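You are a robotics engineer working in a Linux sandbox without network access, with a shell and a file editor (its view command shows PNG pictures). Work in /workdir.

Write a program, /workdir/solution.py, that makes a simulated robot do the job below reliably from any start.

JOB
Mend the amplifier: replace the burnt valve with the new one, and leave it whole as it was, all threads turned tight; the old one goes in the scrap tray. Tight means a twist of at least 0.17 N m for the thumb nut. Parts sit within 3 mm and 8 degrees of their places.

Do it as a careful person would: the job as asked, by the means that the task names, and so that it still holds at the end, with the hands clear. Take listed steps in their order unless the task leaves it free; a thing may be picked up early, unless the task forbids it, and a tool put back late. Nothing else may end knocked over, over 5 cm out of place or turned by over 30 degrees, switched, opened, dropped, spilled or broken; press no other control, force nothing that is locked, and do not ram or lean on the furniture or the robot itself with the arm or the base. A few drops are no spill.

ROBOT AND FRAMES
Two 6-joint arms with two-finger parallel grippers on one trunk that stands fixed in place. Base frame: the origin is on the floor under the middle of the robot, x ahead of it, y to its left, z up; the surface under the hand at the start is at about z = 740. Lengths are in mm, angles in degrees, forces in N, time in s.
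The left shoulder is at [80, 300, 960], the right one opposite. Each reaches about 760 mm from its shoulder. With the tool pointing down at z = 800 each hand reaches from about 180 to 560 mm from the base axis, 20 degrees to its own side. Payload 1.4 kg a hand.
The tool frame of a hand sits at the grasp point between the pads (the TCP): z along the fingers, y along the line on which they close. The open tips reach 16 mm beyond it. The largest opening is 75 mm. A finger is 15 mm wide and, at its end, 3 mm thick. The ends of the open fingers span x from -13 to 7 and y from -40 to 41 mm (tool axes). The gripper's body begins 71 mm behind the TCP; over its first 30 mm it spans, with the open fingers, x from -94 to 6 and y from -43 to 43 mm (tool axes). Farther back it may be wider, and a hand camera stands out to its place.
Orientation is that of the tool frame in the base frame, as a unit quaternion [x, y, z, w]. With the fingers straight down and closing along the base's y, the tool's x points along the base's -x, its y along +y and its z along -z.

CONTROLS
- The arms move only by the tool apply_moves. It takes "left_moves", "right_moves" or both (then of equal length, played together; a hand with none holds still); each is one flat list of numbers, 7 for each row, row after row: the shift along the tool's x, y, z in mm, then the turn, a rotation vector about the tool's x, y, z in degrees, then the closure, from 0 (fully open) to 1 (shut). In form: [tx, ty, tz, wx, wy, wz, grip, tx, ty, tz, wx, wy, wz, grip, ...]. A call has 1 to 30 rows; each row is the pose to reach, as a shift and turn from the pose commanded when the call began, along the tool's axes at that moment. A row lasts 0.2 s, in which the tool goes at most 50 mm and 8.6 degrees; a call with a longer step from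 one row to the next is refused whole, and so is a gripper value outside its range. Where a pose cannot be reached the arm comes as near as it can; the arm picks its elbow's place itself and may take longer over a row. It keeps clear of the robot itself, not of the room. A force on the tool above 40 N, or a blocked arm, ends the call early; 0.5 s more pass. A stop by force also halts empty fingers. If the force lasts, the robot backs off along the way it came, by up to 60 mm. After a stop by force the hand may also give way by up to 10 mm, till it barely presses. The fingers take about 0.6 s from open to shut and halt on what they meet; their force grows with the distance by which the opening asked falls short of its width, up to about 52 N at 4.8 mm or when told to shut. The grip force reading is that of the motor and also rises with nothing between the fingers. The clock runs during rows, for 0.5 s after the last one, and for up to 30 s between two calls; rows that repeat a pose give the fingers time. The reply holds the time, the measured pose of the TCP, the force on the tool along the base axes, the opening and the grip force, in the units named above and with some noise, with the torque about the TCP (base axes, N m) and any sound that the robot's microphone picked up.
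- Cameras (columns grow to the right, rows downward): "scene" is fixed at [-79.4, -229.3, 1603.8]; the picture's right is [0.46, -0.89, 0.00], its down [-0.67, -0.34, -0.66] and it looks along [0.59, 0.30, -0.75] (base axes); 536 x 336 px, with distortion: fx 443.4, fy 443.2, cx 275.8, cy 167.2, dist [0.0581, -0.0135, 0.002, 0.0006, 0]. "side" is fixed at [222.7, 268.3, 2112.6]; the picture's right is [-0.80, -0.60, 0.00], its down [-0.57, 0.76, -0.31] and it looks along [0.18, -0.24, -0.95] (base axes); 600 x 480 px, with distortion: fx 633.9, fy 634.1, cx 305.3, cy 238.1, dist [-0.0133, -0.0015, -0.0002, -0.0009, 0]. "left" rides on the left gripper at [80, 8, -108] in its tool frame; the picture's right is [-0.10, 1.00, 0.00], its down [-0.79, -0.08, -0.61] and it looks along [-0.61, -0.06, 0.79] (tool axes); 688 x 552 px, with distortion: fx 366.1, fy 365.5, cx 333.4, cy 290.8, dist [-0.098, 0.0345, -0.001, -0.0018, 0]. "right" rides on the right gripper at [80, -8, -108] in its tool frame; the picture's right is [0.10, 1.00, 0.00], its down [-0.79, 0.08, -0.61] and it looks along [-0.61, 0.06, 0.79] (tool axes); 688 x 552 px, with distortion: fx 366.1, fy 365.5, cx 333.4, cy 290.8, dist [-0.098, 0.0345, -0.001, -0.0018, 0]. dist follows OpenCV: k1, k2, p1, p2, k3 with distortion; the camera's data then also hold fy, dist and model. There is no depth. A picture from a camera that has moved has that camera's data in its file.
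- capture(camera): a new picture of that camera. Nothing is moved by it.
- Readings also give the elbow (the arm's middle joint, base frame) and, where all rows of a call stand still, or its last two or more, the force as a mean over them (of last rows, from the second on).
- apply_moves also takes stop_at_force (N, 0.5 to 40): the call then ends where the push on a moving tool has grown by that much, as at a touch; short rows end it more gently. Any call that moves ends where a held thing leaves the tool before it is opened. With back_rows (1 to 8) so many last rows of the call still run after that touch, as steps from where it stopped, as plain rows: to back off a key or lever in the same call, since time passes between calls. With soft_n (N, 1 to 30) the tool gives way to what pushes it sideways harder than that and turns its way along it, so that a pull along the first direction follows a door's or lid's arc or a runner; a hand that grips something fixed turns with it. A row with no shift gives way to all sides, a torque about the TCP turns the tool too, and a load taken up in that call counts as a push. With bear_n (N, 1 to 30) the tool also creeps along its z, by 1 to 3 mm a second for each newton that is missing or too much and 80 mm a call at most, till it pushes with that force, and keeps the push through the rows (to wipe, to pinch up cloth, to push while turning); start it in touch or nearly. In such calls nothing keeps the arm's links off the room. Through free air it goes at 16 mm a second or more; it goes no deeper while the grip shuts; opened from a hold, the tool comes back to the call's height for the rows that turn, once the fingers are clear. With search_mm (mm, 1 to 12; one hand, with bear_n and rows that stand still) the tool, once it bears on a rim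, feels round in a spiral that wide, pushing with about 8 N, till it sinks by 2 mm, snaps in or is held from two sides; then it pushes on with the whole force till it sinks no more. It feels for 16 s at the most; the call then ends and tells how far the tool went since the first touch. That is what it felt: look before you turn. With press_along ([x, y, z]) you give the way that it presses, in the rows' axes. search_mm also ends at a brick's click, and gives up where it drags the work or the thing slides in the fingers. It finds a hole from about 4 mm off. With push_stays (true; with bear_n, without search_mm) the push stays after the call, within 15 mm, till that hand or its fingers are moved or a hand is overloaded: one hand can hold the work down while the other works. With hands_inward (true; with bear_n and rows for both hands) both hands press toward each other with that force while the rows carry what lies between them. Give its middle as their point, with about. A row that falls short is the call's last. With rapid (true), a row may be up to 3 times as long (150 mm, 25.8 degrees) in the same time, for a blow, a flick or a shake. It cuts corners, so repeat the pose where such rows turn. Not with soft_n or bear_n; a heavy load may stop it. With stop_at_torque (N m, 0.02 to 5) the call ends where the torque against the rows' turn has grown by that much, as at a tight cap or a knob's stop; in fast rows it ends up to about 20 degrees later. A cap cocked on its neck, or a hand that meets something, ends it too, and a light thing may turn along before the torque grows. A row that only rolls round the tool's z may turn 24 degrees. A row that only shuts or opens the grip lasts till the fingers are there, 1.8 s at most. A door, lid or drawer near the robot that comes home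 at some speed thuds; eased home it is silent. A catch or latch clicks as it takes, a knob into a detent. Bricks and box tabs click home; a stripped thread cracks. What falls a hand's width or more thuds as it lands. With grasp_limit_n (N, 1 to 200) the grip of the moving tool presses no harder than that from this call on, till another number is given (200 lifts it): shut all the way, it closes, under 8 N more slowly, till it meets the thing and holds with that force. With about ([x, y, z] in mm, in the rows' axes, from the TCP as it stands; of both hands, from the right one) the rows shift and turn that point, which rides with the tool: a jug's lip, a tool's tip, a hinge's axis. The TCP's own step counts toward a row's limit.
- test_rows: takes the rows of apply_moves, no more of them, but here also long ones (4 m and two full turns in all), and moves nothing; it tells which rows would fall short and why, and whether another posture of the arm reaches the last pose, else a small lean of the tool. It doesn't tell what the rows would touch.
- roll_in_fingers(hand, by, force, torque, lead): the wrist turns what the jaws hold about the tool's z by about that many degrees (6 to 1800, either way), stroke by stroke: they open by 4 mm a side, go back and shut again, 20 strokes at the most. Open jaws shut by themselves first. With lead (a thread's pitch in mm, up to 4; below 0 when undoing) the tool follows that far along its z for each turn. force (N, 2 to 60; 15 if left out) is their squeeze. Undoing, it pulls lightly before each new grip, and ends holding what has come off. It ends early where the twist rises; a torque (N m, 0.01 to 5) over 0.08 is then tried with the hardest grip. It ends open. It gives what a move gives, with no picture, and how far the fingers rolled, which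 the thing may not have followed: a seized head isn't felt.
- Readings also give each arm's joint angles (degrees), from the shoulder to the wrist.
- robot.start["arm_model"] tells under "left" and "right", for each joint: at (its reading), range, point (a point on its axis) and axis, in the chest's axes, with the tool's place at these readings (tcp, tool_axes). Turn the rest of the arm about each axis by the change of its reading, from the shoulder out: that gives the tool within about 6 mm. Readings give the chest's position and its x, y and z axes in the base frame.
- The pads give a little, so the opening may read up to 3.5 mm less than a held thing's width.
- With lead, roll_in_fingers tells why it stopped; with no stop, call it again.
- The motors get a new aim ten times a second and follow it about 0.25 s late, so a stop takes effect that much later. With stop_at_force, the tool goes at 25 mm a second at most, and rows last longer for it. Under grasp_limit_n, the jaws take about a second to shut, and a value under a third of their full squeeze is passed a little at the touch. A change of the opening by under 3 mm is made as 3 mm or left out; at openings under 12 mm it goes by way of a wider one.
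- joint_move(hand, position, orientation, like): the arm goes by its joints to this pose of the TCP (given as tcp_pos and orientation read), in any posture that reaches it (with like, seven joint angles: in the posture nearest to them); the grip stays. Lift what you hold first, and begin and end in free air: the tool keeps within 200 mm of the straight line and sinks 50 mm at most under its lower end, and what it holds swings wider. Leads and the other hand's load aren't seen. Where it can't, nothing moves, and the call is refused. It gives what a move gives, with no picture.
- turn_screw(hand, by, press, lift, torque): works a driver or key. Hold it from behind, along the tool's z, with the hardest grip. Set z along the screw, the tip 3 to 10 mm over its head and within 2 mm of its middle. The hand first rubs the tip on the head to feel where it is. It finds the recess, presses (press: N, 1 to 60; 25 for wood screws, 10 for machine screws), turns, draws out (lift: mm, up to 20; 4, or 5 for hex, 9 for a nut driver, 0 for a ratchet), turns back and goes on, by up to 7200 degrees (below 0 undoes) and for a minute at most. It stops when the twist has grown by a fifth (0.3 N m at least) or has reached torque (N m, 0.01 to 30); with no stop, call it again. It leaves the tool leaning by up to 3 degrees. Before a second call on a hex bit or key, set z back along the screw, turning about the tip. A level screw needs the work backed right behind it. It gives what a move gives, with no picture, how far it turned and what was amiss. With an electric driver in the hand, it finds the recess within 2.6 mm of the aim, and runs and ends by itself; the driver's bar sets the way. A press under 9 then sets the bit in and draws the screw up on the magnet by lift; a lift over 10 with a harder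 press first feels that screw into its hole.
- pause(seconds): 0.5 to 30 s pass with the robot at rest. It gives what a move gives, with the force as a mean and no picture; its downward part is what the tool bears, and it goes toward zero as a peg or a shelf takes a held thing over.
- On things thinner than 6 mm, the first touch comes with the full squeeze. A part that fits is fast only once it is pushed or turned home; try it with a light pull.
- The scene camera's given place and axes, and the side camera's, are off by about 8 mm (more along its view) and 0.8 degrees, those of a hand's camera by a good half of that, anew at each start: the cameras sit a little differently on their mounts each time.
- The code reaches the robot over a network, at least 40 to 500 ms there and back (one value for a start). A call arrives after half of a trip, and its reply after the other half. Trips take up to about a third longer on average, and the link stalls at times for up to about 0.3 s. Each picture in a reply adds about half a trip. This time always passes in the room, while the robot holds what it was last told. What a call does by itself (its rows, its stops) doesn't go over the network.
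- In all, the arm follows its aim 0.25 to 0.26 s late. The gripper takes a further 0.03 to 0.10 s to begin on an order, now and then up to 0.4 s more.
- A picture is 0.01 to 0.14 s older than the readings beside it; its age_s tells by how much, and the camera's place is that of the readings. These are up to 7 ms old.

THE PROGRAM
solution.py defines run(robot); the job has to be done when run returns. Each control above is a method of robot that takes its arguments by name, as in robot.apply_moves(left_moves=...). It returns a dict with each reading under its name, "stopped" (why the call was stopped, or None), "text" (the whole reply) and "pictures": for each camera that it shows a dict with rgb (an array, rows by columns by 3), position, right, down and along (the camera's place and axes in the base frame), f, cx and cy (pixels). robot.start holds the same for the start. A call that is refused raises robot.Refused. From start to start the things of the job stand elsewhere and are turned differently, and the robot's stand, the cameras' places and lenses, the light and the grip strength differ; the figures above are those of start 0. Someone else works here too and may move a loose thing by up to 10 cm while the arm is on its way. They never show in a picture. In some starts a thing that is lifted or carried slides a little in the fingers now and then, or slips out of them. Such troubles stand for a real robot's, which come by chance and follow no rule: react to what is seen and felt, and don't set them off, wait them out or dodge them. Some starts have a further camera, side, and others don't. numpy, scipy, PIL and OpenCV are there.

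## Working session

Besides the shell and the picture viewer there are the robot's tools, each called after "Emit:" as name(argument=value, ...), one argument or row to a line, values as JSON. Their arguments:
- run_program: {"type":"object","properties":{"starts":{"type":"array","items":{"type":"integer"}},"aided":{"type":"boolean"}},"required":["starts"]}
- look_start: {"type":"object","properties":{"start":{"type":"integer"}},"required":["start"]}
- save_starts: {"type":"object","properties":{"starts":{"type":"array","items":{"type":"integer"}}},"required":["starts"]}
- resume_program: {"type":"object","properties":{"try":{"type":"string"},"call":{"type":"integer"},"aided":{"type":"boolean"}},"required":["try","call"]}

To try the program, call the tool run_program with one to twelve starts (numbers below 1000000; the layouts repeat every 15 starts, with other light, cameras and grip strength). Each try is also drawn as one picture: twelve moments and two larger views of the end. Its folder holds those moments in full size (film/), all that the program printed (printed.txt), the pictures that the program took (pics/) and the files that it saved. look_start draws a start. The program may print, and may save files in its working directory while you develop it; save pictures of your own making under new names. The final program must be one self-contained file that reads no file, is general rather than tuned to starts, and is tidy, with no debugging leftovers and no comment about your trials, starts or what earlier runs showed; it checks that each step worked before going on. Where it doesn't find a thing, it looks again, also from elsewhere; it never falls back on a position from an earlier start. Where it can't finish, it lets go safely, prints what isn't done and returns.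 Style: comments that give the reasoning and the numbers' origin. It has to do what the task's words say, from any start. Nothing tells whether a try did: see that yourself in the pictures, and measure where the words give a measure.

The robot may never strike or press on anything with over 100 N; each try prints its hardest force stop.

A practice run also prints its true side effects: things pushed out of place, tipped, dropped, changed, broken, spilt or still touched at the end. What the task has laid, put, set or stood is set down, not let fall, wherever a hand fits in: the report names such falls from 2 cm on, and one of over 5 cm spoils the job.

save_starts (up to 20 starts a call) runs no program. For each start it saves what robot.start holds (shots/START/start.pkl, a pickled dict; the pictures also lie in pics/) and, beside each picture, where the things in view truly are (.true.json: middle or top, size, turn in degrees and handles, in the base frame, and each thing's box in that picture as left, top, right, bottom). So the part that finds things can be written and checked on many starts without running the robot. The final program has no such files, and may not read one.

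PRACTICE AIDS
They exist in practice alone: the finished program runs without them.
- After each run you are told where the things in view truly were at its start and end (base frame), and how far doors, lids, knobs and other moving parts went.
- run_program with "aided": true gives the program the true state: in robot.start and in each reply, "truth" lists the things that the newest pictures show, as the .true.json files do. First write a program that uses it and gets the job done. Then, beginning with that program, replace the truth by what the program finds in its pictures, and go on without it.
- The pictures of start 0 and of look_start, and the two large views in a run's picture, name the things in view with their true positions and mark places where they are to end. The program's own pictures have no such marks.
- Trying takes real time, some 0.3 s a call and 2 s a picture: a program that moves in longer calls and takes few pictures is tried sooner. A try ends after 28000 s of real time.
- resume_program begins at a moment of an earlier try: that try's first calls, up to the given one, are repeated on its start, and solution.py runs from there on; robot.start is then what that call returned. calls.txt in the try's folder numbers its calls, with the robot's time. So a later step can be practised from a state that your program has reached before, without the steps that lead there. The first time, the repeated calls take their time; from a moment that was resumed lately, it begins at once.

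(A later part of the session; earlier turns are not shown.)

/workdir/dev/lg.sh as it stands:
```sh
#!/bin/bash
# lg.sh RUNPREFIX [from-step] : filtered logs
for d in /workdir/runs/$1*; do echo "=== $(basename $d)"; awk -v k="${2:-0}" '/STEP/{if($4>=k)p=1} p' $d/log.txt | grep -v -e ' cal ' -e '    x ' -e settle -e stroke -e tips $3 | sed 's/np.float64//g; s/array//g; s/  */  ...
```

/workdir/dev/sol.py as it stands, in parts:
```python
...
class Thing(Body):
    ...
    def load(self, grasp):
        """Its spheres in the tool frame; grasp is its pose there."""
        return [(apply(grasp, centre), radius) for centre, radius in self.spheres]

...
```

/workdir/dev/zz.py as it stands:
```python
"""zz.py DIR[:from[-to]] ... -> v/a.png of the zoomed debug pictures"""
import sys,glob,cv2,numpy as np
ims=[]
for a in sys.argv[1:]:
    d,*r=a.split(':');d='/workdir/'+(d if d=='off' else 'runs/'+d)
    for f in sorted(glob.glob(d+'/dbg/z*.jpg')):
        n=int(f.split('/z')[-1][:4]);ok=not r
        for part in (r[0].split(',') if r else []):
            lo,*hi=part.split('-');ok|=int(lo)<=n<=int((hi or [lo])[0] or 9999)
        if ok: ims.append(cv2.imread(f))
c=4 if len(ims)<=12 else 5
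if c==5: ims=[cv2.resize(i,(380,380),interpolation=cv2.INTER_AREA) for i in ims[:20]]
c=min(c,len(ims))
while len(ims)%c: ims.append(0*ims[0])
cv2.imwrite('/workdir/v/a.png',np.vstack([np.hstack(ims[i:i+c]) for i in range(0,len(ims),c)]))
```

```bash
cd /workdir; W=200 dev/lg.sh 032_start1 6 | awk '/STEP 8/{exit} {print}' | head -70; grep -h EVENT runs/032*/log.txt | cut -c1-170
```

```text
=== 032_start1
[265 702s] STEP 6 taking off the cage call 265 real 464.05
[268 709s] cage places [70. 52. 28.]
[268 709s] hold cage 0.78 (([ 4.73, -0. , 922.2 ]), ([-0.5 , 0. , -0.87]))
[271 714s] match cage (0.58, 188, ([-0.37, -0.31, 0.14, -0.03, -0. , -0.05]), 0.5)
[274 721s] grip cage 9.7
[274 721s] cage places [70. 52. 28.]
[274 721s] cage place [ -50. -190. -56.] 0.0
[277 733s] TEXT apply_moves ['stopped in row 11 (right hand): the held thing left the tool; the commanded pose is now the measured one']
[277 733s] EVENT fell valve cage [329.4 -6.7 981. ] [323.4 -11.7 804. ] 0
[277 733s] TROUBLE the arm stopped: stopped in row 11 (right hand): the held thing left the tool; the commanded pose is now the measured one ['remove_cage', 'line', 'follow', 'run_joints', 'send', 'or
[283 743s] spot cage (([ -36.09, -188.49]), 176, (0.46))
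[283 743s] STEP 7 scrapping the burnt valve call 283 real 490.78
[285 753s] tray 661.44 -67.49 [ 84.6 130.62] 68.5 10888.27
[285 753s] hold burnt valve 0.19 (([-0.31, -2.93, 63.7 ]), ([ 0.06, 0.57, -0.82]))
[289 760s] match chassis (0.37, 307, ([-0.43, -0.62, 0.73, 0.05, 0.06, -0.06]), 0.9)
[292 766s] grip burnt valve 27.9
[293 768s] TEXT apply_moves ['heard: pop']
[293 768s] pull 4 [ 1.27 0.07 11.84 0.04 -0.48 0. ] [-1.0, -0.2, -4.1] 27.8 off [-0.6 -0.4 -0.6] z 843 tilt 0/0.4 yaw -135/-134
[295 771s] match burnt valve (0.32, 33, ([ 0.12, -0.35, 0.67, -0.24, -0.24, -0.01]), 0.7)
[295 771s] truth off [-0.2 0.8 -0.7] z 867 tilt 0/0.2 yaw -135/-134
[295 771s] tray place 55.0 [ -0. -9.79 776.05]
[298 782s] match burnt valve (0.27, 17, ([ 0.22, 0.63, -0.99, -0.45, -0.32, -0.4 ]), 2.5)
[298 782s] truth off [ 0.2 -0.6 -0.6] z 806 tilt 55/55.1 yaw 41/41
[303 793s] lower [ 1.66 0.34 -0.57 0.02 -0.75 0.07] [1.5, 0.2, 4.1] off [ 0.7 0.2 -0.2] z 775 tilt 56/55.7 yaw 41/41
[306 798s] scrapped off [ 9.6 20.3 -16.2] z 759 tilt 92/55.7 yaw 66/41
[308 800s] tray 664.01 -69.2 [ 86.2 127.89] 68.18 10844.95
[309 800s] tray filled 0.24 7797
[67 130s] EVENT slide new valve [ 2.4 -2.1 -0.4] z 874.0 tilt 93 68
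[258 624s] EVENT slide held nut [-39.3   0.   21.5] z 865.0 tilt 1 0
[259 626s] EVENT slide held nut [ 39.2  -0.4 -21.6] z 869.0 tilt 0 1
[259 626s] EVENT slide held nut [-39.4  -0.1  16.3] z 865.0 tilt 1 0
[260 628s] EVENT slide held nut [ 38.5   0.2 -16.7] z 865.0 tilt 0 1
[260 628s] EVENT slide held nut [-42.   -1.5  12.5] z 865.0 tilt 1 0
[261 629s] EVENT slide held nut [ 42.4   1.5 -12. ] z 865.0 tilt 0 1
[261 629s] EVENT slide held nut [-42.   -1.5  12.6] z 865.0 tilt 1 0
[256 688s] EVENT slide held nut [-37.5  -1.9  20.9] z 865.0 tilt 2 0
[257 690s] EVENT slide held nut [ 38.4   1.8 -21.3] z 869.0 tilt 0 2
[257 690s] EVENT slide held nut [-37.2  -0.1  18. ] z 865.0 tilt 2 0
[258 692s] EVENT slide held nut [ 38.1   0.4 -17.2] z 865.0 tilt 0 1
[258 692s] EVENT slide held nut [-41.9  -2.5  14.8] z 865.0 tilt 1 0
[259 693s] EVENT slide held nut [ 41.1   2.5 -15.4] z 866.0 tilt 0 2
[259 693s] EVENT slide held nut [-39.6  -1.7  15.3] z 865.0 tilt 2 0
[260 695s] EVENT slide held nut [ 39.5   1.8 -15.9] z 865.0 tilt 0 0
[260 695s] EVENT slide held nut [-39.9  -1.7  14.3] z 865.0 tilt 0 0
[261 697s] EVENT slide held nut [ 39.7   1.6 -14.8] z 865.0 tilt 0 0
[261 697s] EVENT slide held nut [-39.9  -1.7  14.3] z 865.0 tilt 0 0
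[262 698s] EVENT slide held nut [ 40.    1.7 -14.2] z 865.0 tilt 0 0
[262 698s] EVENT slide held nut [-39.9  -1.7  14.3] z 865.0 tilt 0 0
[277 733s] EVENT fell valve cage [329.4  -6.7 981. ] [323.4 -11.7 804. ] 0
[80 159s] EVENT slide new valve [ 3.9 -0.4  1. ] z 803.0 tilt 2 1
[88 172s] EVENT slide new valve [ 3.4 -1.4  0.7] z 803.0 tilt 1 1
[97 188s] EVENT slide new valve [ 3.8 -0.7  0.7] z 803.0 tilt 1 0
[174 421s] EVENT slide held nut [ 2.8 -0.2 -1.2] z 896.0 tilt 1 1
[263 667s] EVENT slide held nut [-33.4  -3.9  25.2] z 865.0 tilt 8 0
[264 669s] EVENT slide held nut [ 33.2   4.1 -24.4] z 870.0 tilt 0 8
[264 669s] EVENT slide held nut [-35.9  -3.8  18.5] z 865.0 tilt 8 0
[265 671s] EVENT slide held nut [ 36.2   4.4 -20.1] z 866.0 tilt 0 7
[265 671s] EVENT slide held nut [-40.6  -6.3  15.5] z 865.0 tilt 7 0
[266 672s] EVENT slide held nut [ 40.2   6.1 -16. ] z 866.0 tilt 0 7
[266 672s] EVENT slide held nut [-40.6  -6.3  15.5] z 865.0 tilt 7 0
[267 674s] EVENT slide held nut [ 41.4   6.4 -14.3] z 866.0 tilt 0 7
[267 674s] EVENT slide held nut [-40.5  -6.3  15.6] z 865.0 tilt 7 0
[308 754s] EVENT slide burnt valve [-0.1 -6.4 -0.7] z 801.0 tilt 96 75
[312 759s] EVENT slide burnt valve [-2.5  2.9 -2.1] z 767.0 tilt 75 75
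[384 898s] EVENT moved new valve [510.8 -23.9 792. ] [504.8 -30.9 794. ] -172.0 -173.0 since 382 hand [ 587. -102.  841.]
[388 904s] EVENT moved new valve [504.8 -30.9 795. ] [511.8 -23.9 792. ] -173.0 -172.0 since 387 hand [577. -99. 877.]
[151 377s] EVENT nut at [534.8 215.3 865. ] tilt 0
[217 596s] EVENT slide held nut [49.8  6.3 12.9] z 865.0 tilt 0 0
[219 598s] EVENT slide held nut [-49.3  -7.1 -11.4] z 867.0 tilt 0 1
[219 598s] EVENT slide held nut [ 40.4   8.5 -12.4] z 865.0 tilt 1 0
[220 599s] EVENT slide held nut [-41.6  -7.8  11.6] z 865.0 tilt 0 1
[220 599s] EVENT slide held nut [ 40.6   8.7 -14.7] z 865.0 tilt 1 0
[221 601s] EVENT slide held nut [-41.1  -9.   12.9] z 865.0 tilt 0 0
[221 601s] EVENT slide held nut [ 40.6   8.7 -14.7] z 865.0 tilt 0 0
[222 602s] EVENT slide held nut [-40.2  -8.4  15.4] z 865.0 tilt 0 0
[222 602s] EVENT slide held nut [ 40.5   8.7 -14.8] z 865.0 tilt 0 0
[224 606s] EVENT nut at [533.2 171.3 865. ] tilt 0
[50 117s] EVENT slide new valve [-2.5  1.9 -1.3] z 785.0 tilt 143 93
[331 852s] EVENT slide held nut [-42.4  -3.8  26. ] z 865.0 tilt 0 0
[332 854s] EVENT slide held nut [ 42.1   3.3 -26.1] z 871.0 tilt 0 0
[332 854s] EVENT slide held nut [-43.7  -3.7  22.3] z 865.0 tilt 0 0
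[333 856s] EVENT slide held nut [ 43.5   4.  -21.3] z 868.0 tilt 0 0
[333 856s] EVENT slide held nut [-41.8  -3.5  19. ] z 865.0 tilt 0 0
[334 857s] EVENT slide held nut [ 41.5   3.5 -19.6] z 873.0 tilt 0 1
[334 857s] EVENT slide held nut [-38.4  -3.4  23.7] z 865.0 tilt 1 0
[335 860s] EVENT slide held nut [ 38.7   4.3 -24.9] z 866.0 tilt 0 0
[335 860s] EVENT slide held nut [-47.5  -8.2  18.7] z 865.0 tilt 0 0
[336 861s] EVENT slide held nut [ 47.8   8.3 -18.3] z 866.0 tilt 0 0
[336 861s] EVENT slide held nut [-47.5  -8.2  18.7] z 865.0 tilt 0 0
[231 623s] EVENT slide held nut [-38.8  -4.8  25. ] z 865.0 tilt 4 0
[232 625s] EVENT slide held nut [ 38.5   4.5 -25.3] z 870.0 tilt 0 4
[232 625s] EVENT slide held nut [-40.6  -4.9  20.2] z 865.0 tilt 4 0
[233 628s] EVENT slide held nut [ 40.7   4.8 -20.6] z 865.0 tilt 0 3
[233 628s] EVENT slide held nut [-44.8  -6.8  16. ] z 865.0 tilt 3 0
[234 628s] EVENT slide held nut [ 45.1   7.  -15.6] z 865.0 tilt 0 3
[234 628s] EVENT slide held nut [-44.8  -6.8  16. ] z 865.0 tilt 3 0
[275 709s] EVENT slide burnt valve [ 0.2 -4.2 -1.8] z 802.0 tilt 56 75
[356 864s] EVENT slide new valve [-0.7  2.1 -2. ] z 831.0 tilt 1 0
[357 865s] EVENT slide new valve [ 1.6 -3.2  4.4] z 831.0 tilt 0 0
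[389 928s] EVENT slide held nut [-49.8 -10.9  -4.9] z 886.0 tilt 0 0
```

```bash
cd /workdir; ls runs/032_start1; cat runs/032_start1/printed.txt | head -20; cat > dev/mv.py <<'E'
import pickle,glob,sys,numpy as np
for d in sorted(glob.glob('/workdir/runs/'+sys.argv[1])):
    try: L=pickle.load(open(d+'/log.pkl','rb'))
    except Exception as e: print(d,'no log'); continue
    first={}
    for t in L['start'].get('truth',[]):
        if 'centre' in t: first.setdefault(t['name'],t)
    out=[];done=set()
    for i,e in enumerate(L['log'][:45]):
        for t in e['r'].get('truth',[]) or []:
            if 'centre' in t and t['name']!='thumb nut':
                f=first.setdefault(t['name'],t)
                if np.linalg.norm(np.subtract(f['centre'],t['centre']))>4 and t['name'] not in done:
                    done.add(t['name']); out.append((i,t['name'],f['centre'],t['centre']))
    print(d.split('/')[-1],len(L['log']),out, sorted(first))
    del L
E
python3 dev/mv.py '03[12]*' | cut -c1-220
```

```text
calls.txt
dbg
film
film.png
log.pkl
log.txt
pics
printed.txt
solution.py
state_0.pkl
state_1.pkl
state_2.pkl
state_3.pkl
state_4.pkl
state_5.pkl
state_6.pkl
state_7.pkl
state_8.pkl
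state_c166.pkl
state_c169.pkl
state_c178.pkl
state_c182.pkl
state_c252.pkl
state_c254.pkl
state_c264.pkl
state_c267.pkl
state_c270.pkl
state_c28.pkl
state_c282.pkl
state_c284.pkl
state_c288.pkl
state_c294.pkl
state_c297.pkl
state_c30.pkl
state_c307.pkl
state_c308.pkl
state_c313.pkl
state_c315.pkl
state_c317.pkl
state_c320.pkl
state_c323.pkl
state_c325.pkl
state_c33.pkl
state_c332.pkl
state_c334.pkl
state_c336.pkl
state_c338.pkl
state_c340.pkl
state_c342.pkl
state_c344.pkl
state_c346.pkl
state_c349.pkl
state_c35.pkl
state_c351.pkl
state_c353.pkl
state_c356.pkl
state_c358.pkl
state_c361.pkl
state_c364.pkl
state_c366.pkl
state_c368.pkl
state_c370.pkl
state_c372.pkl
state_c374.pkl
state_c377.pkl
state_c379.pkl
state_c38.pkl
state_c381.pkl
state_c386.pkl
state_c44.pkl
state_c47.pkl
state_c56.pkl
state_c59.pkl
state_c64.pkl
state_c68.pkl
state_c94.pkl
state_c98.pkl
taking off the cage: the arm stopped: stopped in row 11 (right hand): the held thing left the tool; the commanded pose is now the measured one
fitting the new valve: the new valve is not where it should be
fitting the new valve: no place to look from
fitting the new valve: no place to look from
fitting the new valve: the new valve can't be made out
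fitting the new valve: no place to look from
fitting the new valve: no place to look from
NOT DONE: fitting the new valve; putting back the cage; screwing on a nut; screwing on a nut; clearing the hand
031_start0 95 [(38, 'new valve', [414.0, -79.0, 755.0], [414.0, -79.0, 782.0])] ['amplifier chassis', 'amplifier tone knob', 'amplifier volume knob', 'bass pickup cover', 'blue bar magnet', 'brass base plate', 'burnt val
031_start1 311 [(39, 'new valve', [393.0, -86.0, 755.0], [392.0, -87.0, 781.0])] ['amplifier chassis', 'amplifier tone knob', 'amplifier volume knob', 'bass pickup cover', 'blue bar magnet', 'brass base plate', 'burnt va
/workdir/runs/031_start10 no log
031_start11 286 [] ['amplifier chassis', 'amplifier tone knob', 'amplifier volume knob', 'bass pickup cover', 'blue bar magnet', 'brass base plate', 'burnt valve', 'cream bobbin', 'leaflet', 'new valve', 'preamp valve', 
/workdir/runs/031_start2 no log
031_start3 73 [(39, 'new valve', [363.0, 336.0, 755.0], [362.0, 336.0, 782.0])] ['amplifier chassis', 'amplifier tone knob', 'amplifier volume knob', 'black bobbin', 'blue bar magnet', 'brass base plate', 'burnt valve', 
/workdir/runs/031_start4 no log
/workdir/runs/031_start5 no log
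031_start6 636 [(33, 'new valve', [345.0, -95.0, 755.0], [344.0, -96.0, 784.0])] ['amplifier chassis', 'amplifier tone knob', 'amplifier volume knob', 'bass pickup cover', 'black bobbin', 'blue bar magnet', 'brass base p
031_start7 61 [] ['amplifier chassis', 'amplifier tone knob', 'amplifier volume knob', 'bass pickup cover', 'black bobbin', 'blue bar magnet', 'brass base plate', 'burnt valve', 'cream bobbin', 'leaflet', 'new valve', 'p
031_start8 289 [(43, 'new valve', [504.0, 4.0, 755.0], [503.0, 2.0, 779.0])] ['amplifier chassis', 'amplifier tone knob', 'amplifier volume knob', 'bass pickup cover', 'blue bar magnet', 'brass base plate', 'burnt valve'
/workdir/runs/031_start9 no log
032_start0 356 [(43, 'new valve', [414.0, -79.0, 755.0], [412.0, -81.0, 781.0])] ['amplifier chassis', 'amplifier tone knob', 'amplifier volume knob', 'bass pickup cover', 'blue bar magnet', 'brass base plate', 'burnt va
032_start1 394 [(43, 'new valve', [393.0, -86.0, 755.0], [392.0, -88.0, 782.0])] ['amplifier chassis', 'amplifier tone knob', 'amplifier volume knob', 'bass pickup cover', 'blue bar magnet', 'brass base plate', 'burnt va
032_start11 473 [(40, 'new valve', [537.0, 53.0, 755.0], [541.0, 55.0, 755.0])] ['amplifier chassis', 'amplifier tone knob', 'amplifier volume knob', 'bass pickup cover', 'blue bar magnet', 'brass base plate', 'burnt val
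032_start3 452 [] ['amplifier chassis', 'amplifier tone knob', 'amplifier volume knob', 'black bobbin', 'blue bar magnet', 'brass base plate', 'burnt valve', 'cream bobbin', 'leaflet', 'new valve', 'preamp valve', 'recti
032_start7 485 [] ['amplifier chassis', 'amplifier tone knob', 'amplifier volume knob', 'bass pickup cover', 'black bobbin', 'blue bar magnet', 'brass base plate', 'burnt valve', 'cream bobbin', 'leaflet', 'new valve', '
032_start8 585 [] ['amplifier chassis', 'amplifier tone knob', 'amplifier volume knob', 'bass pickup cover', 'blue bar magnet', 'brass base plate', 'burnt valve', 'cream bobbin', 'leaflet', 'new valve', 'preamp valve', '
```

```bash
cd /workdir; grep -l "left the tool" runs/*/log.txt; grep -e STEP -e TROUBLE -e "EVENT fell" runs/031_start1/log.txt | cut -c1-150; grep -h "TEXT" runs/03[012]*/log.txt | sed 's/^\[[0-9 s]*\]//' | cut -c1-120 | sort | uniq -c | sort -rn | head -20
```

```text
runs/032_start1/log.txt
[0 0s] STEP 0 finding the amplifier call 0 real 0.08
[4 4s] STEP 1 measuring the arm call 4 real 45.04
[26 102s] STEP 2 finding the loose parts call 26 real 1085.97
[30 115s] STEP 3 standing the new valve call 30 real 1094.78
[93 246s] STEP 4 taking off a nut call 93 real 1160.85
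[173 512s] STEP 5 taking off a nut call 173 real 1336.92
[260 782s] STEP 6 taking off the cage call 260 real 1507.95
[283 835s] STEP 7 scrapping the burnt valve call 283 real 1528.87
[289 848s] TROUBLE the burnt valve is not where it should be ['scrap_valve', 'pull_valve', 'pick', 'refit', 'correction']
[296 860s] STEP 8 fitting the new valve call 296 real 1543.0
[296 860s] TROUBLE the new valve is not where it should be ['fit_valve', 'pick_standing_valve', 'find_line']
[299 867s] TROUBLE no place to look from ['fit_valve', 'stand_valve', 'pick_lying_valve', 'locate', 'view_of']
[302 871s] TROUBLE no place to look from ['fit_valve', 'stand_valve', 'pick_lying_valve', 'locate', 'view_of']
[304 874s] TROUBLE no place to look from ['fit_valve', 'stand_valve', 'pick_lying_valve', 'locate', 'view_of']
[306 877s] TROUBLE no place to look from ['fit_valve', 'stand_valve', 'pick_lying_valve', 'locate', 'view_of']
[308 880s] TROUBLE no place to look from ['fit_valve', 'stand_valve', 'pick_lying_valve', 'locate', 'view_of']
[310 883s] STEP 12 clearing the hand call 310 real 1552.96
     12    TEXT apply_moves ['heard: pop']
      4    TEXT apply_moves ['heard: snap']
      1    TEXT apply_moves ['stopped in row 11 (right hand): the held thing left the tool; the commanded pose is now the measur
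```

View /workdir/runs/032_start1/film.png

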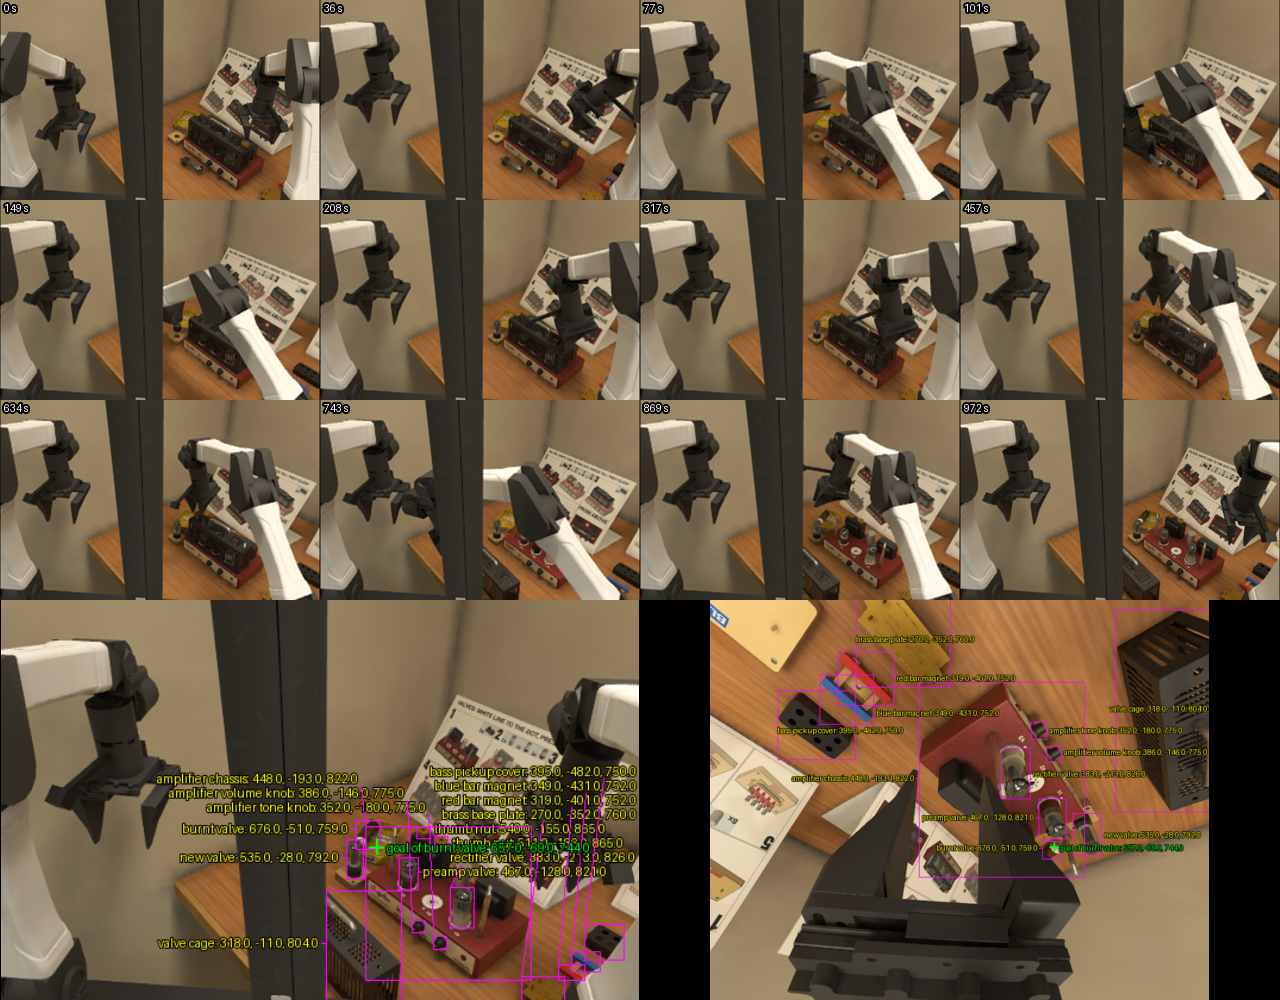

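```bash
cd /workdir; cat > dev/t.py <<'E'
import pickle,numpy as np
L=pickle.load(open('/workdir/runs/032_start1/log.pkl','rb'))['log']
for i in range(272,281):
    e=L[i];r=e['r']
    print(i+1,e['name'],len(e['kw'].get('right_moves',[]))//7,{k:v for k,v in e['kw'].items() if 'moves' not in k},r.get('time'),r.get('right_tcp_pos'),r.get('right_opening'),r.get('right_grasp_force'),r.get('right_contact_force'),[ (t['centre'],t['yaw'],t.get('tilt')) for t in r.get('truth',[]) if t['name']=='valve cage'])
print(L[276]['r']['text'])
E
python3 dev/t.py
```

```text
273 apply_moves 5 {} 719.4 [421.5, -173.5, 917.3] 32.5 0.0 [-0.3, -1.1, 2.3] [([425.0, -170.0, 860.0], -135.0, 0)]
274 apply_moves 2 {'grasp_limit_n': 50} 720.6 [421.6, -174.1, 917.8] 9.7 46.6 [1.1, -0.8, 0.6] [([425.0, -171.0, 860.0], -135.0, 0)]
275 apply_moves 20 {} 725.6 [419.5, -176.9, 1040.2] 9.6 46.0 [-5.6, -1.3, -6.8] [([421.0, -172.0, 982.0], -135.0, 1)]
276 apply_moves 16 {} 729.7 [322.8, -10.2, 1040.0] 9.6 45.9 [-2.8, -5.0, -6.7] [([324.0, -6.0, 981.0], -135.0, 1)]
277 apply_moves 12 {} 732.9 [330.3, 0.2, 900.5] 0.0 44.6 [0.1, 0.3, 2.1] [([318.0, -11.0, 804.0], -139.0, 0)]
278 joint_move 0 {'hand': 'right', 'position': [330.35216028718867, 0.3365901960562212, 900.4610728715206], 'orientation': [-0.32684949067320757, 0.9052096861456337, 0.11372373486872635, 0.2466409266166015], 'like': [47.9, 13.1, 0.0, 111.3, 24.1, 91.7, 7.7]} 733.9 [330.7, 0.2, 900.9] 0.0 44.4 [0.0, -0.4, -0.6] [([318.0, -11.0, 804.0], -139.0, 0)]
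279 apply_moves 1 {} 735.0 [330.4, 0.4, 900.9] 0.0 45.1 [0.3, -1.5, 0.0] [([318.0, -11.0, 804.0], -139.0, 0)]
280 apply_moves 1 {} 736.4 [330.5, 0.5, 900.9] 36.0 0.1 [-0.5, -0.9, -0.4] [([318.0, -11.0, 804.0], -139.0, 0)]
281 apply_moves 8 {} 738.9 [321.0, -10.8, 944.8] 36.0 0.0 [-0.1, -1.5, -2.5] [([318.0, -11.0, 804.0], -139.0, 0)]
time: 732.9
left_tcp_pos: [303.5, 302.3, 994.3]
left_orientation: [0.006, 1.0, 0.007, 0.011]
left_contact_force: [0.2, -0.3, 0.6]
left_wrist_torque: [-0.01, 0.0, 0.03]
left_opening: 75.0
left_grasp_force: 0.0
left_joint angles: [0.1, 2.3, 0.0, 98.8, 77.7, 90.8, -0.6]
left_elbow: [89.8, 300.1, 1224.1]
right_tcp_pos: [330.3, 0.2, 900.5]
right_orientation: [-0.327, 0.905, 0.114, 0.247]
right_contact_force: [0.1, 0.3, 2.1]
right_wrist_torque: [-0.04, 0.1, 0.09]
right_opening: 0.0
right_grasp_force: 44.6
right_joint angles: [47.9, 13.1, 0.0, 111.3, 24.1, 91.7, 7.7]
right_elbow: [113.0, -241.0, 1216.9]
right joints allow a turn about the tool's z of: [110.0, -130.0]
chest position: [-0.1, 0.1, 960.0]
chest axes: [[1.0, 0.0, 0.0], [0.0, 1.0, 0.0], [0.0, 0.0, 1.0]]
stopped in row 11 (right hand): the held thing left the tool; the commanded pose is now the measured one
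```

```bash
cd /workdir; for d in runs/03[012]*; do awk '/STEP 4/{exit} /spot new valve/' $d/log.txt | sed 's/np.float64//g; s/array//g; s/  */ /g; s/.*valve//' | tr '\n' ' ' | cut -c1-220; echo; done
```

```text
 (([-59.14, -72.9 ]), 1, (0.26))  (([-57.15, -74.66]), 1, (0.37))  (([-237.43, -101.45]), -66, (0.38)) 

 (([-119.79, -76.85]), -16, (0.34))  (([-119.33, -76.38]), -15, (0.34))  (([-193.35, -117.5 ]), 131, (0.33)) 

 (([-81.67, -98.16]), -81, (0.31))  (([ -81.48, -101.32]), -77, (0.35)) 

 (([-128.88, -78.4 ]), -12, (0.37))  (([-129.63, -78.51]), -14, (0.41))  (([-163.43, -176.69]), -20, (0.44)) 

 (([-192.87, -78.12]), 157, (0.39))  (([-193.68, -77.15]), 158, (0.4))  (([-181.17, -164.37]), 147, (0.38)) 

 (([-118.79, -74.22]), -55, (0.38))  (([-116.39, -73.66]), -55, (0.32))  (([-156.59, -140.9 ]), -74, (0.34)) 

 (([-51.25, -74.31]), 0, (0.27))  (([-55.92, -74.45]), 1, (0.38))  (([-140.63, -217.43]), 95, (0.4)) 

 (([-37.24, -83.85]), 12, (0.27))  (([-35.37, -83.94]), 12, (0.38))  (([-136.66, -240.23]), 94, (0.38)) 


 (([-241.71, -78.58]), -111, (0.33))  (([-241.96, -78.37]), -112, (0.34))  (([ -56.68, -183.35]), -83, (0.36)) 


 (([-206.29, -109.67]), 106, (0.38))  (([-206.34, -109.6 ]), 107, (0.39)) 



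 (([ 2.64, -109.74]), 14, (0.33))  (([ 5.44, -112.79]), 13, (0.32)) 

 (([-58.83, -85. ]), 100, (0.4))  (([-57.49, -84.24]), 101, (0.33))  (([-58.23, -84.89]), 100, (0.39))  (([-57.73, -85.5 ]), 101, (0.41))  (([-57.59, -85.63]), 101, (0.32))  (([-57.14, -85.01]), 101, (0.42))  (([-58.66, 

 (([-182.24, -67.36]), -178, (0.29))  (([-190.96, -69.89]), -178, (0.26))  (([ 19.9 , -129.97]), -125, (0.31)) 


 (([-56.72, -73.12]), -1, (0.25))  (([-57.3 , -73.37]), 1, (0.33))  (([-158.06, -240.19]), 73, (0.33)) 

 (([-30.57, -81.34]), 12, (0.25))  (([-35.39, -83. ]), 12, (0.32))  (([ -43.19, -199.34]), -87, (0.3)) 

 (([-241.87, -78.21]), -110, (0.36))  (([-261.81, -69.85]), -112, (0.32))  (([-113.54, -199.63]), -61, (0.28)) 

 (([-205.83, -108.42]), 107, (0.31))  (([-206.42, -107.41]), 107, (0.38)) 

 (([-57.95, -83.44]), 100, (0.39))  (([-58.14, -83.24]), 101, (0.35))  (([ -58.83, -218.58]), -83, (0.37)) 

 (([-180.89, -63.75]), -178, (0.33))  (([-182.49, -64.57]), -178, (0.29))  (([ -62.7, -221.7]), 111, (0.38)) 
```

```bash
cd /workdir; W=170 dev/lg.sh 032_start3 2 | awk '/STEP 4/{exit} {print}'; W=170 dev/lg.sh 032_start11 2 | awk '/STEP 4/{exit} {print}'
```

```text
=== 032_start3
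[28 62s] STEP 2 finding the loose parts call 28 real 62.44
[31 68s] spot stand (([-179.84, -22.71]), 90, (0.69))
[31 68s] tray 544.54 371.66 [102.06 48.1 ] 28.85 2682.08
[31 68s] spot new valve (([-205.83, -108.42]), 107, (0.31))
[33 74s] tray 580.34 340.15 [ 85.03 129.09] 75.33 10787.55
[33 74s] STEP 3 standing the new valve call 33 real 71.13
[36 80s] spot new valve (([-206.42, -107.41]), 107, (0.38))
[36 80s] hold new valve 0.67 (([-8.05, 0.85, 43.57]), ([ 0.9 , -0.09, -0.42]))
[40 88s] match new valve (0.33, 89, ([-1.03, -0.25, -0.44, 0.01, -0.02, 0.12]), 1.5)
[45 97s] grip new valve 27.3
[47 99s] match new valve (0.61, 112, ([ 0.16, -0.23, 1.42, 0.03, -0.29, 0.13]), 1.1)
[47 99s] truth off [ 0.8 -0. 0.2] z 783 tilt 92/91.8 yaw -63/-165
[51 108s] match new valve (0.43, 78, ([-0.16, 0.53, 0.01, 0.29, 0.06, 0.03]), 0.6)
[51 108s] truth off [0.8 0.7 0.5] z 811 tilt 1/0.5 yaw 152/-40
[51 108s] match stand (0.58, 126, ([-0.44, -0.2 , -0.38, -0.02, 0.02, -0.04]), 1.4)
[55 116s] peck [0. 0.] [-0.3 -0.36 14.67] [-0.03 -0.27 7.79] [-0.5 -0.38 0.78] off [0.8 0.9 0.6] z 793 tilt 1/0.3 yaw 151/-40
[56 118s] lower [-0.06 -0.89 -0.07 0.13 -0.44 -0.27] [-3.2, 0.3, 7.3] off [0.5 1.3 0.5] z 792 tilt 1/0.5 yaw 151/-41
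[60 122s] match new valve (0.44, 110, ([ 0.69, 0.21, 0.68, 0.02, -0. , 0. ]), 1.8)
=== 032_start11
[28 66s] STEP 2 finding the loose parts call 28 real 69.27
[30 69s] spot stand (([-182.36, -21.92]), 179, (0.44))
[30 69s] tray 661.34 -99.09 [ 84.09 128.72] 24.12 10170.78
[30 69s] spot new valve (([-241.87, -78.21]), -110, (0.36))
[30 69s] STEP 3 standing the new valve call 30 real 72.77
[32 73s] spot new valve (([-261.81, -69.85]), -112, (0.32))
[32 73s] hold new valve -9.0 False
[34 77s] hold new valve 0.69 (([-10.63, 3.45, 30.06]), ([ 0.94, -0.3 , 0.17]))
[37 81s] match new valve (0.02, 5, ([-0.33, 0.46, -0.04, 0. , 0. , -0.1 ]), 0.6)
[39 84s] match new valve (0.23, 58, ([-15.68, -6.25, -0.74, 0.03, -0. , 0.07]), 29.6)
[46 97s] grip new valve 30.3
[48 99s] match new valve (0.25, 34, ([ 0.68, -0.61, -1.31, 0.3 , 0.15, 0.31]), 0.6)
[48 99s] truth off [-3.9 -2. -1.1] z 776 tilt 93/91.6 yaw 32/-97
[51 104s] match new valve (0.29, 38, ([ 0.96, -0.81, -1.95, -0.33, -0.51, 0.34]), 1.6)
[51 104s] truth off [-2.5 -2.6 0.7] z 781 tilt 92/91.1 yaw 76/-104
[54 109s] lower [-2.79 -3.06 -2.95 -0.4 0.45 0.03] [-0.1, -0.5, 5.3] off [-1.6 -2.2 2.5] z 755 tilt 92/91.1 yaw 76/-104
[59 116s] spot new valve (([-113.54, -199.63]), -61, (0.28))
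[59 116s] hold new valve 0.88 (([-8.1 , 0. , 55.57]), ([ 0.91, 0. , -0.42]))
[62 124s] match new valve (0.28, 73, ([-0.58, -0.95, -0.13, 0. , 0.01, 0.87]), 1.8)
[66 131s] grip new valve 27.9
[68 133s] match new valve (0.39, 79, ([-1.36, -0.45, -0.4 , -0.15, -0.28, -0.85]), 3.7)
[68 133s] truth off [-1.6 -0.9 -0. ] z 786 tilt 91/91.5 yaw 76/-24
[72 144s] match new valve (0.48, 64, ([-2.95, 1.84, 1.41, 1.23, 1.13, 0.01]), 2.9)
[72 144s] truth off [-0.8 0.5 1.7] z 817 tilt 1/0.3 yaw -173/-27
[72 144s] match stand (0.54, 76, ([-2.39, -1.43, -0.04, -0.01, -0.02, 0.4 ]), 5.0)
[79 157s] peck [0. 0.] [-0.25 0.25 16.15] [ 0.6 1.22 10.08] [0.23 3.3 7.97] off [-1. -1.6 3.1] z 803 tilt 2/1.0 yaw -174/-27
[80 159s] EVENT slide new valve [ 3.9 -0.4 1. ] z 803.0 tilt 2 1
[87 170s] peck [-0.34 -0.64] [-0.6 -0.56 12.83] [ 0.06 0.07 10.11] [0.18 0.28 8.59] off [-0.8 0. 2.4] z 803 tilt 1/0.7 yaw -174/-27
[88 172s] EVENT slide new valve [ 3.4 -1.4 0.7] z 803.0 tilt 1 1
[96 186s] peck [-1.97 0.27] [-1.75 0.24 13.49] [-1.06 0.9 10.85] [0.16 0.39 8.12] off [-1.6 -0.2 2.9] z 803 tilt 1/0.9 yaw -173/-26
[97 188s] EVENT slide new valve [ 3.8 -0.7 0.7] z 803.0 tilt 1 0
[102 196s] peck [ 0.94 -1.56] [ 0.73 -1.5 14.95] [ 1.29 -1.02 9.54] [ 1.17 -0.34 0.67] off [-1.5 -0.4 2.4] z 795 tilt 1/1.1 yaw -174/-27
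[103 198s] lower [ 1.16 -0.17 -1.79 0.4 -1.01 0.46] [-1.1, -0.6, 5.5] off [-1.7 -0.6 1.8] z 792 tilt 1/1.1 yaw -174/-27
[107 202s] match new valve (0.22, 44, ([ 1.66, -0.12, 1.06, 0. , 0. , 0. ]), 3.3)
```

```bash
cd /workdir; python3 dev/zz.py 032_start11:30-48; ls runs/032_start11/dbg | grep -v '^z' | sed -n 12,22p
```

```text
0028_012_cal.jpg
0030_013_search.jpg
0030_014_search.jpg
0032_015_search.jpg
0037_016_match.jpg
0039_017_match.jpg
0048_018_match.jpg
0051_019_match.jpg
0059_020_search.jpg
0062_021_match.jpg
0068_022_match.jpg
```

View /workdir/v/a.png

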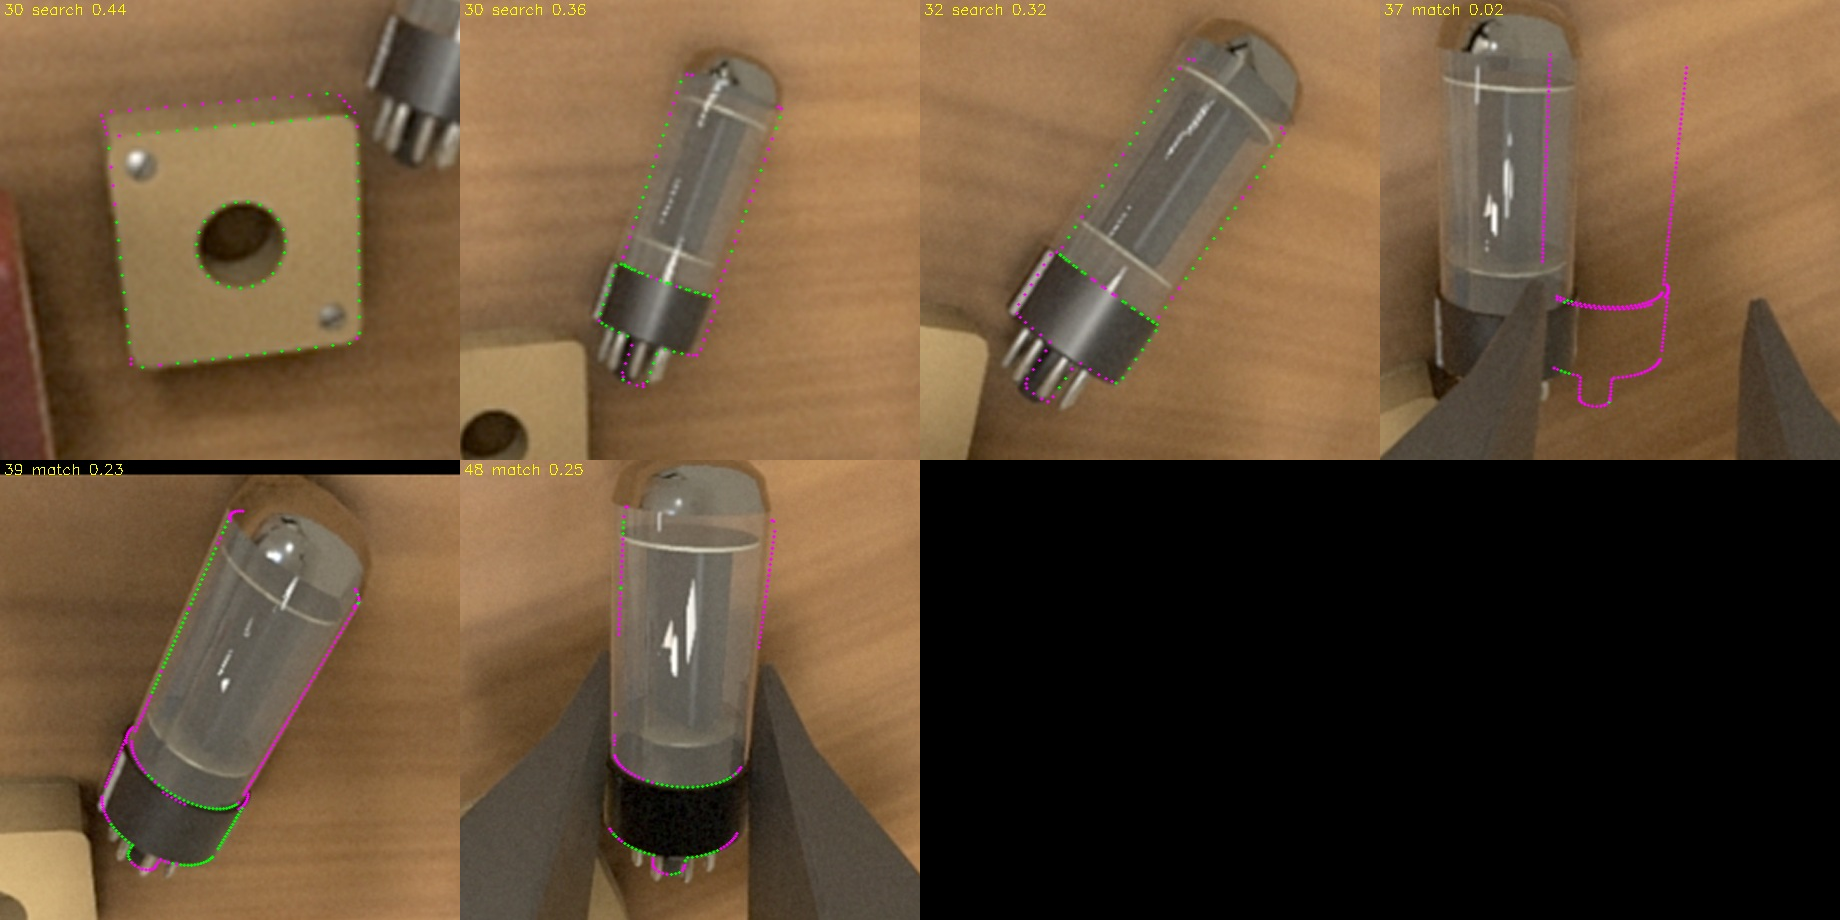

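```bash
cd /workdir; cat > dev/t.py <<'E'
import pickle,numpy as np,glob
from scipy.spatial.transform import Rotation as R
L=pickle.load(open('/workdir/runs/032_start11/log.pkl','rb'))['log']
for i in range(28,40):
    e=L[i];r=e['r']
    print(i+1,e['name'],len(e['kw'].get('right_moves',[]))//7,r.get('time'),r.get('right_tcp_pos'),r.get('right_joint angles'),[ (p['position'],p.get('age_s')) for p in r.get('pictures',{}).values()],[ (t['centre'],t['yaw']) for t in r.get('truth',[]) if t['name']=='new valve'])
print(L[31]['r'].keys(), L[31]['r']['text'])
E
python3 dev/t.py
```

```text
29 apply_moves 8 69.2 [487.1, 3.1, 962.0] [28.4, 45.5, 0.0, 48.7, 68.4, 82.9, 80.6] [] [([537.0, 53.0, 755.0], 32.0)]
30 capture 0 None None None [(array([ 407.7,   32.8, 1067.1]), 0.038)] [([537.0, 53.0, 755.0], 32.0)]
31 apply_moves 6 72.9 [553.3, 25.9, 861.0] [26.6, 66.1, 0.0, 34.8, 55.4, 78.9, 62.1] [] [([537.0, 53.0, 755.0], 32.0)]
32 capture 0 None None None [(array([452.6,  25.6, 950.8]), 0.039)] [([537.0, 53.0, 755.0], 32.0)]
33 apply_moves 9 76.6 [361.2, 7.0, 930.7] [37.5, 43.6, 0.0, 57.4, 79.1, 81.0, 51.5] [] [([537.0, 53.0, 755.0], 32.0)]
34 capture 0 None None None [(array([ 291.6,    4.6, 1046.6]), 0.031)] [([537.0, 53.0, 755.0], 32.0)]
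35 apply_moves 1 78.5 [359.2, 5.4, 928.9] [37.5, 43.5, 0.0, 58.0, 79.3, 81.0, 51.4] [] [([537.0, 53.0, 755.0], 32.0)]
36 apply_moves 10 81.3 [551.0, 69.4, 830.6] [31.4, 62.8, 0.0, 50.2, 41.1, 84.6, 97.1] [] [([537.0, 53.0, 755.0], 32.0)]
37 capture 0 None None None [(array([472.3, 103.6, 934.9]), 0.041)] [([537.0, 53.0, 755.0], 32.0)]
38 apply_moves 8 84.2 [546.4, 70.4, 853.2] [38.9, 66.8, 0.0, 33.6, 54.3, 110.3, 78.6] [] [([537.0, 53.0, 755.0], 32.0)]
39 capture 0 None None None [(array([435.2, 121.7, 910.7]), 0.026)] [([537.0, 53.0, 755.0], 32.0)]
40 apply_moves 8 87.0 [531.5, 61.3, 814.3] [31.7, 59.1, 0.0, 60.7, 35.9, 84.4, 97.6] [] [([537.0, 53.0, 755.0], 32.0)]
dict_keys(['stopped', 'text', 'taken', 'truth', 'pictures']) taken
```

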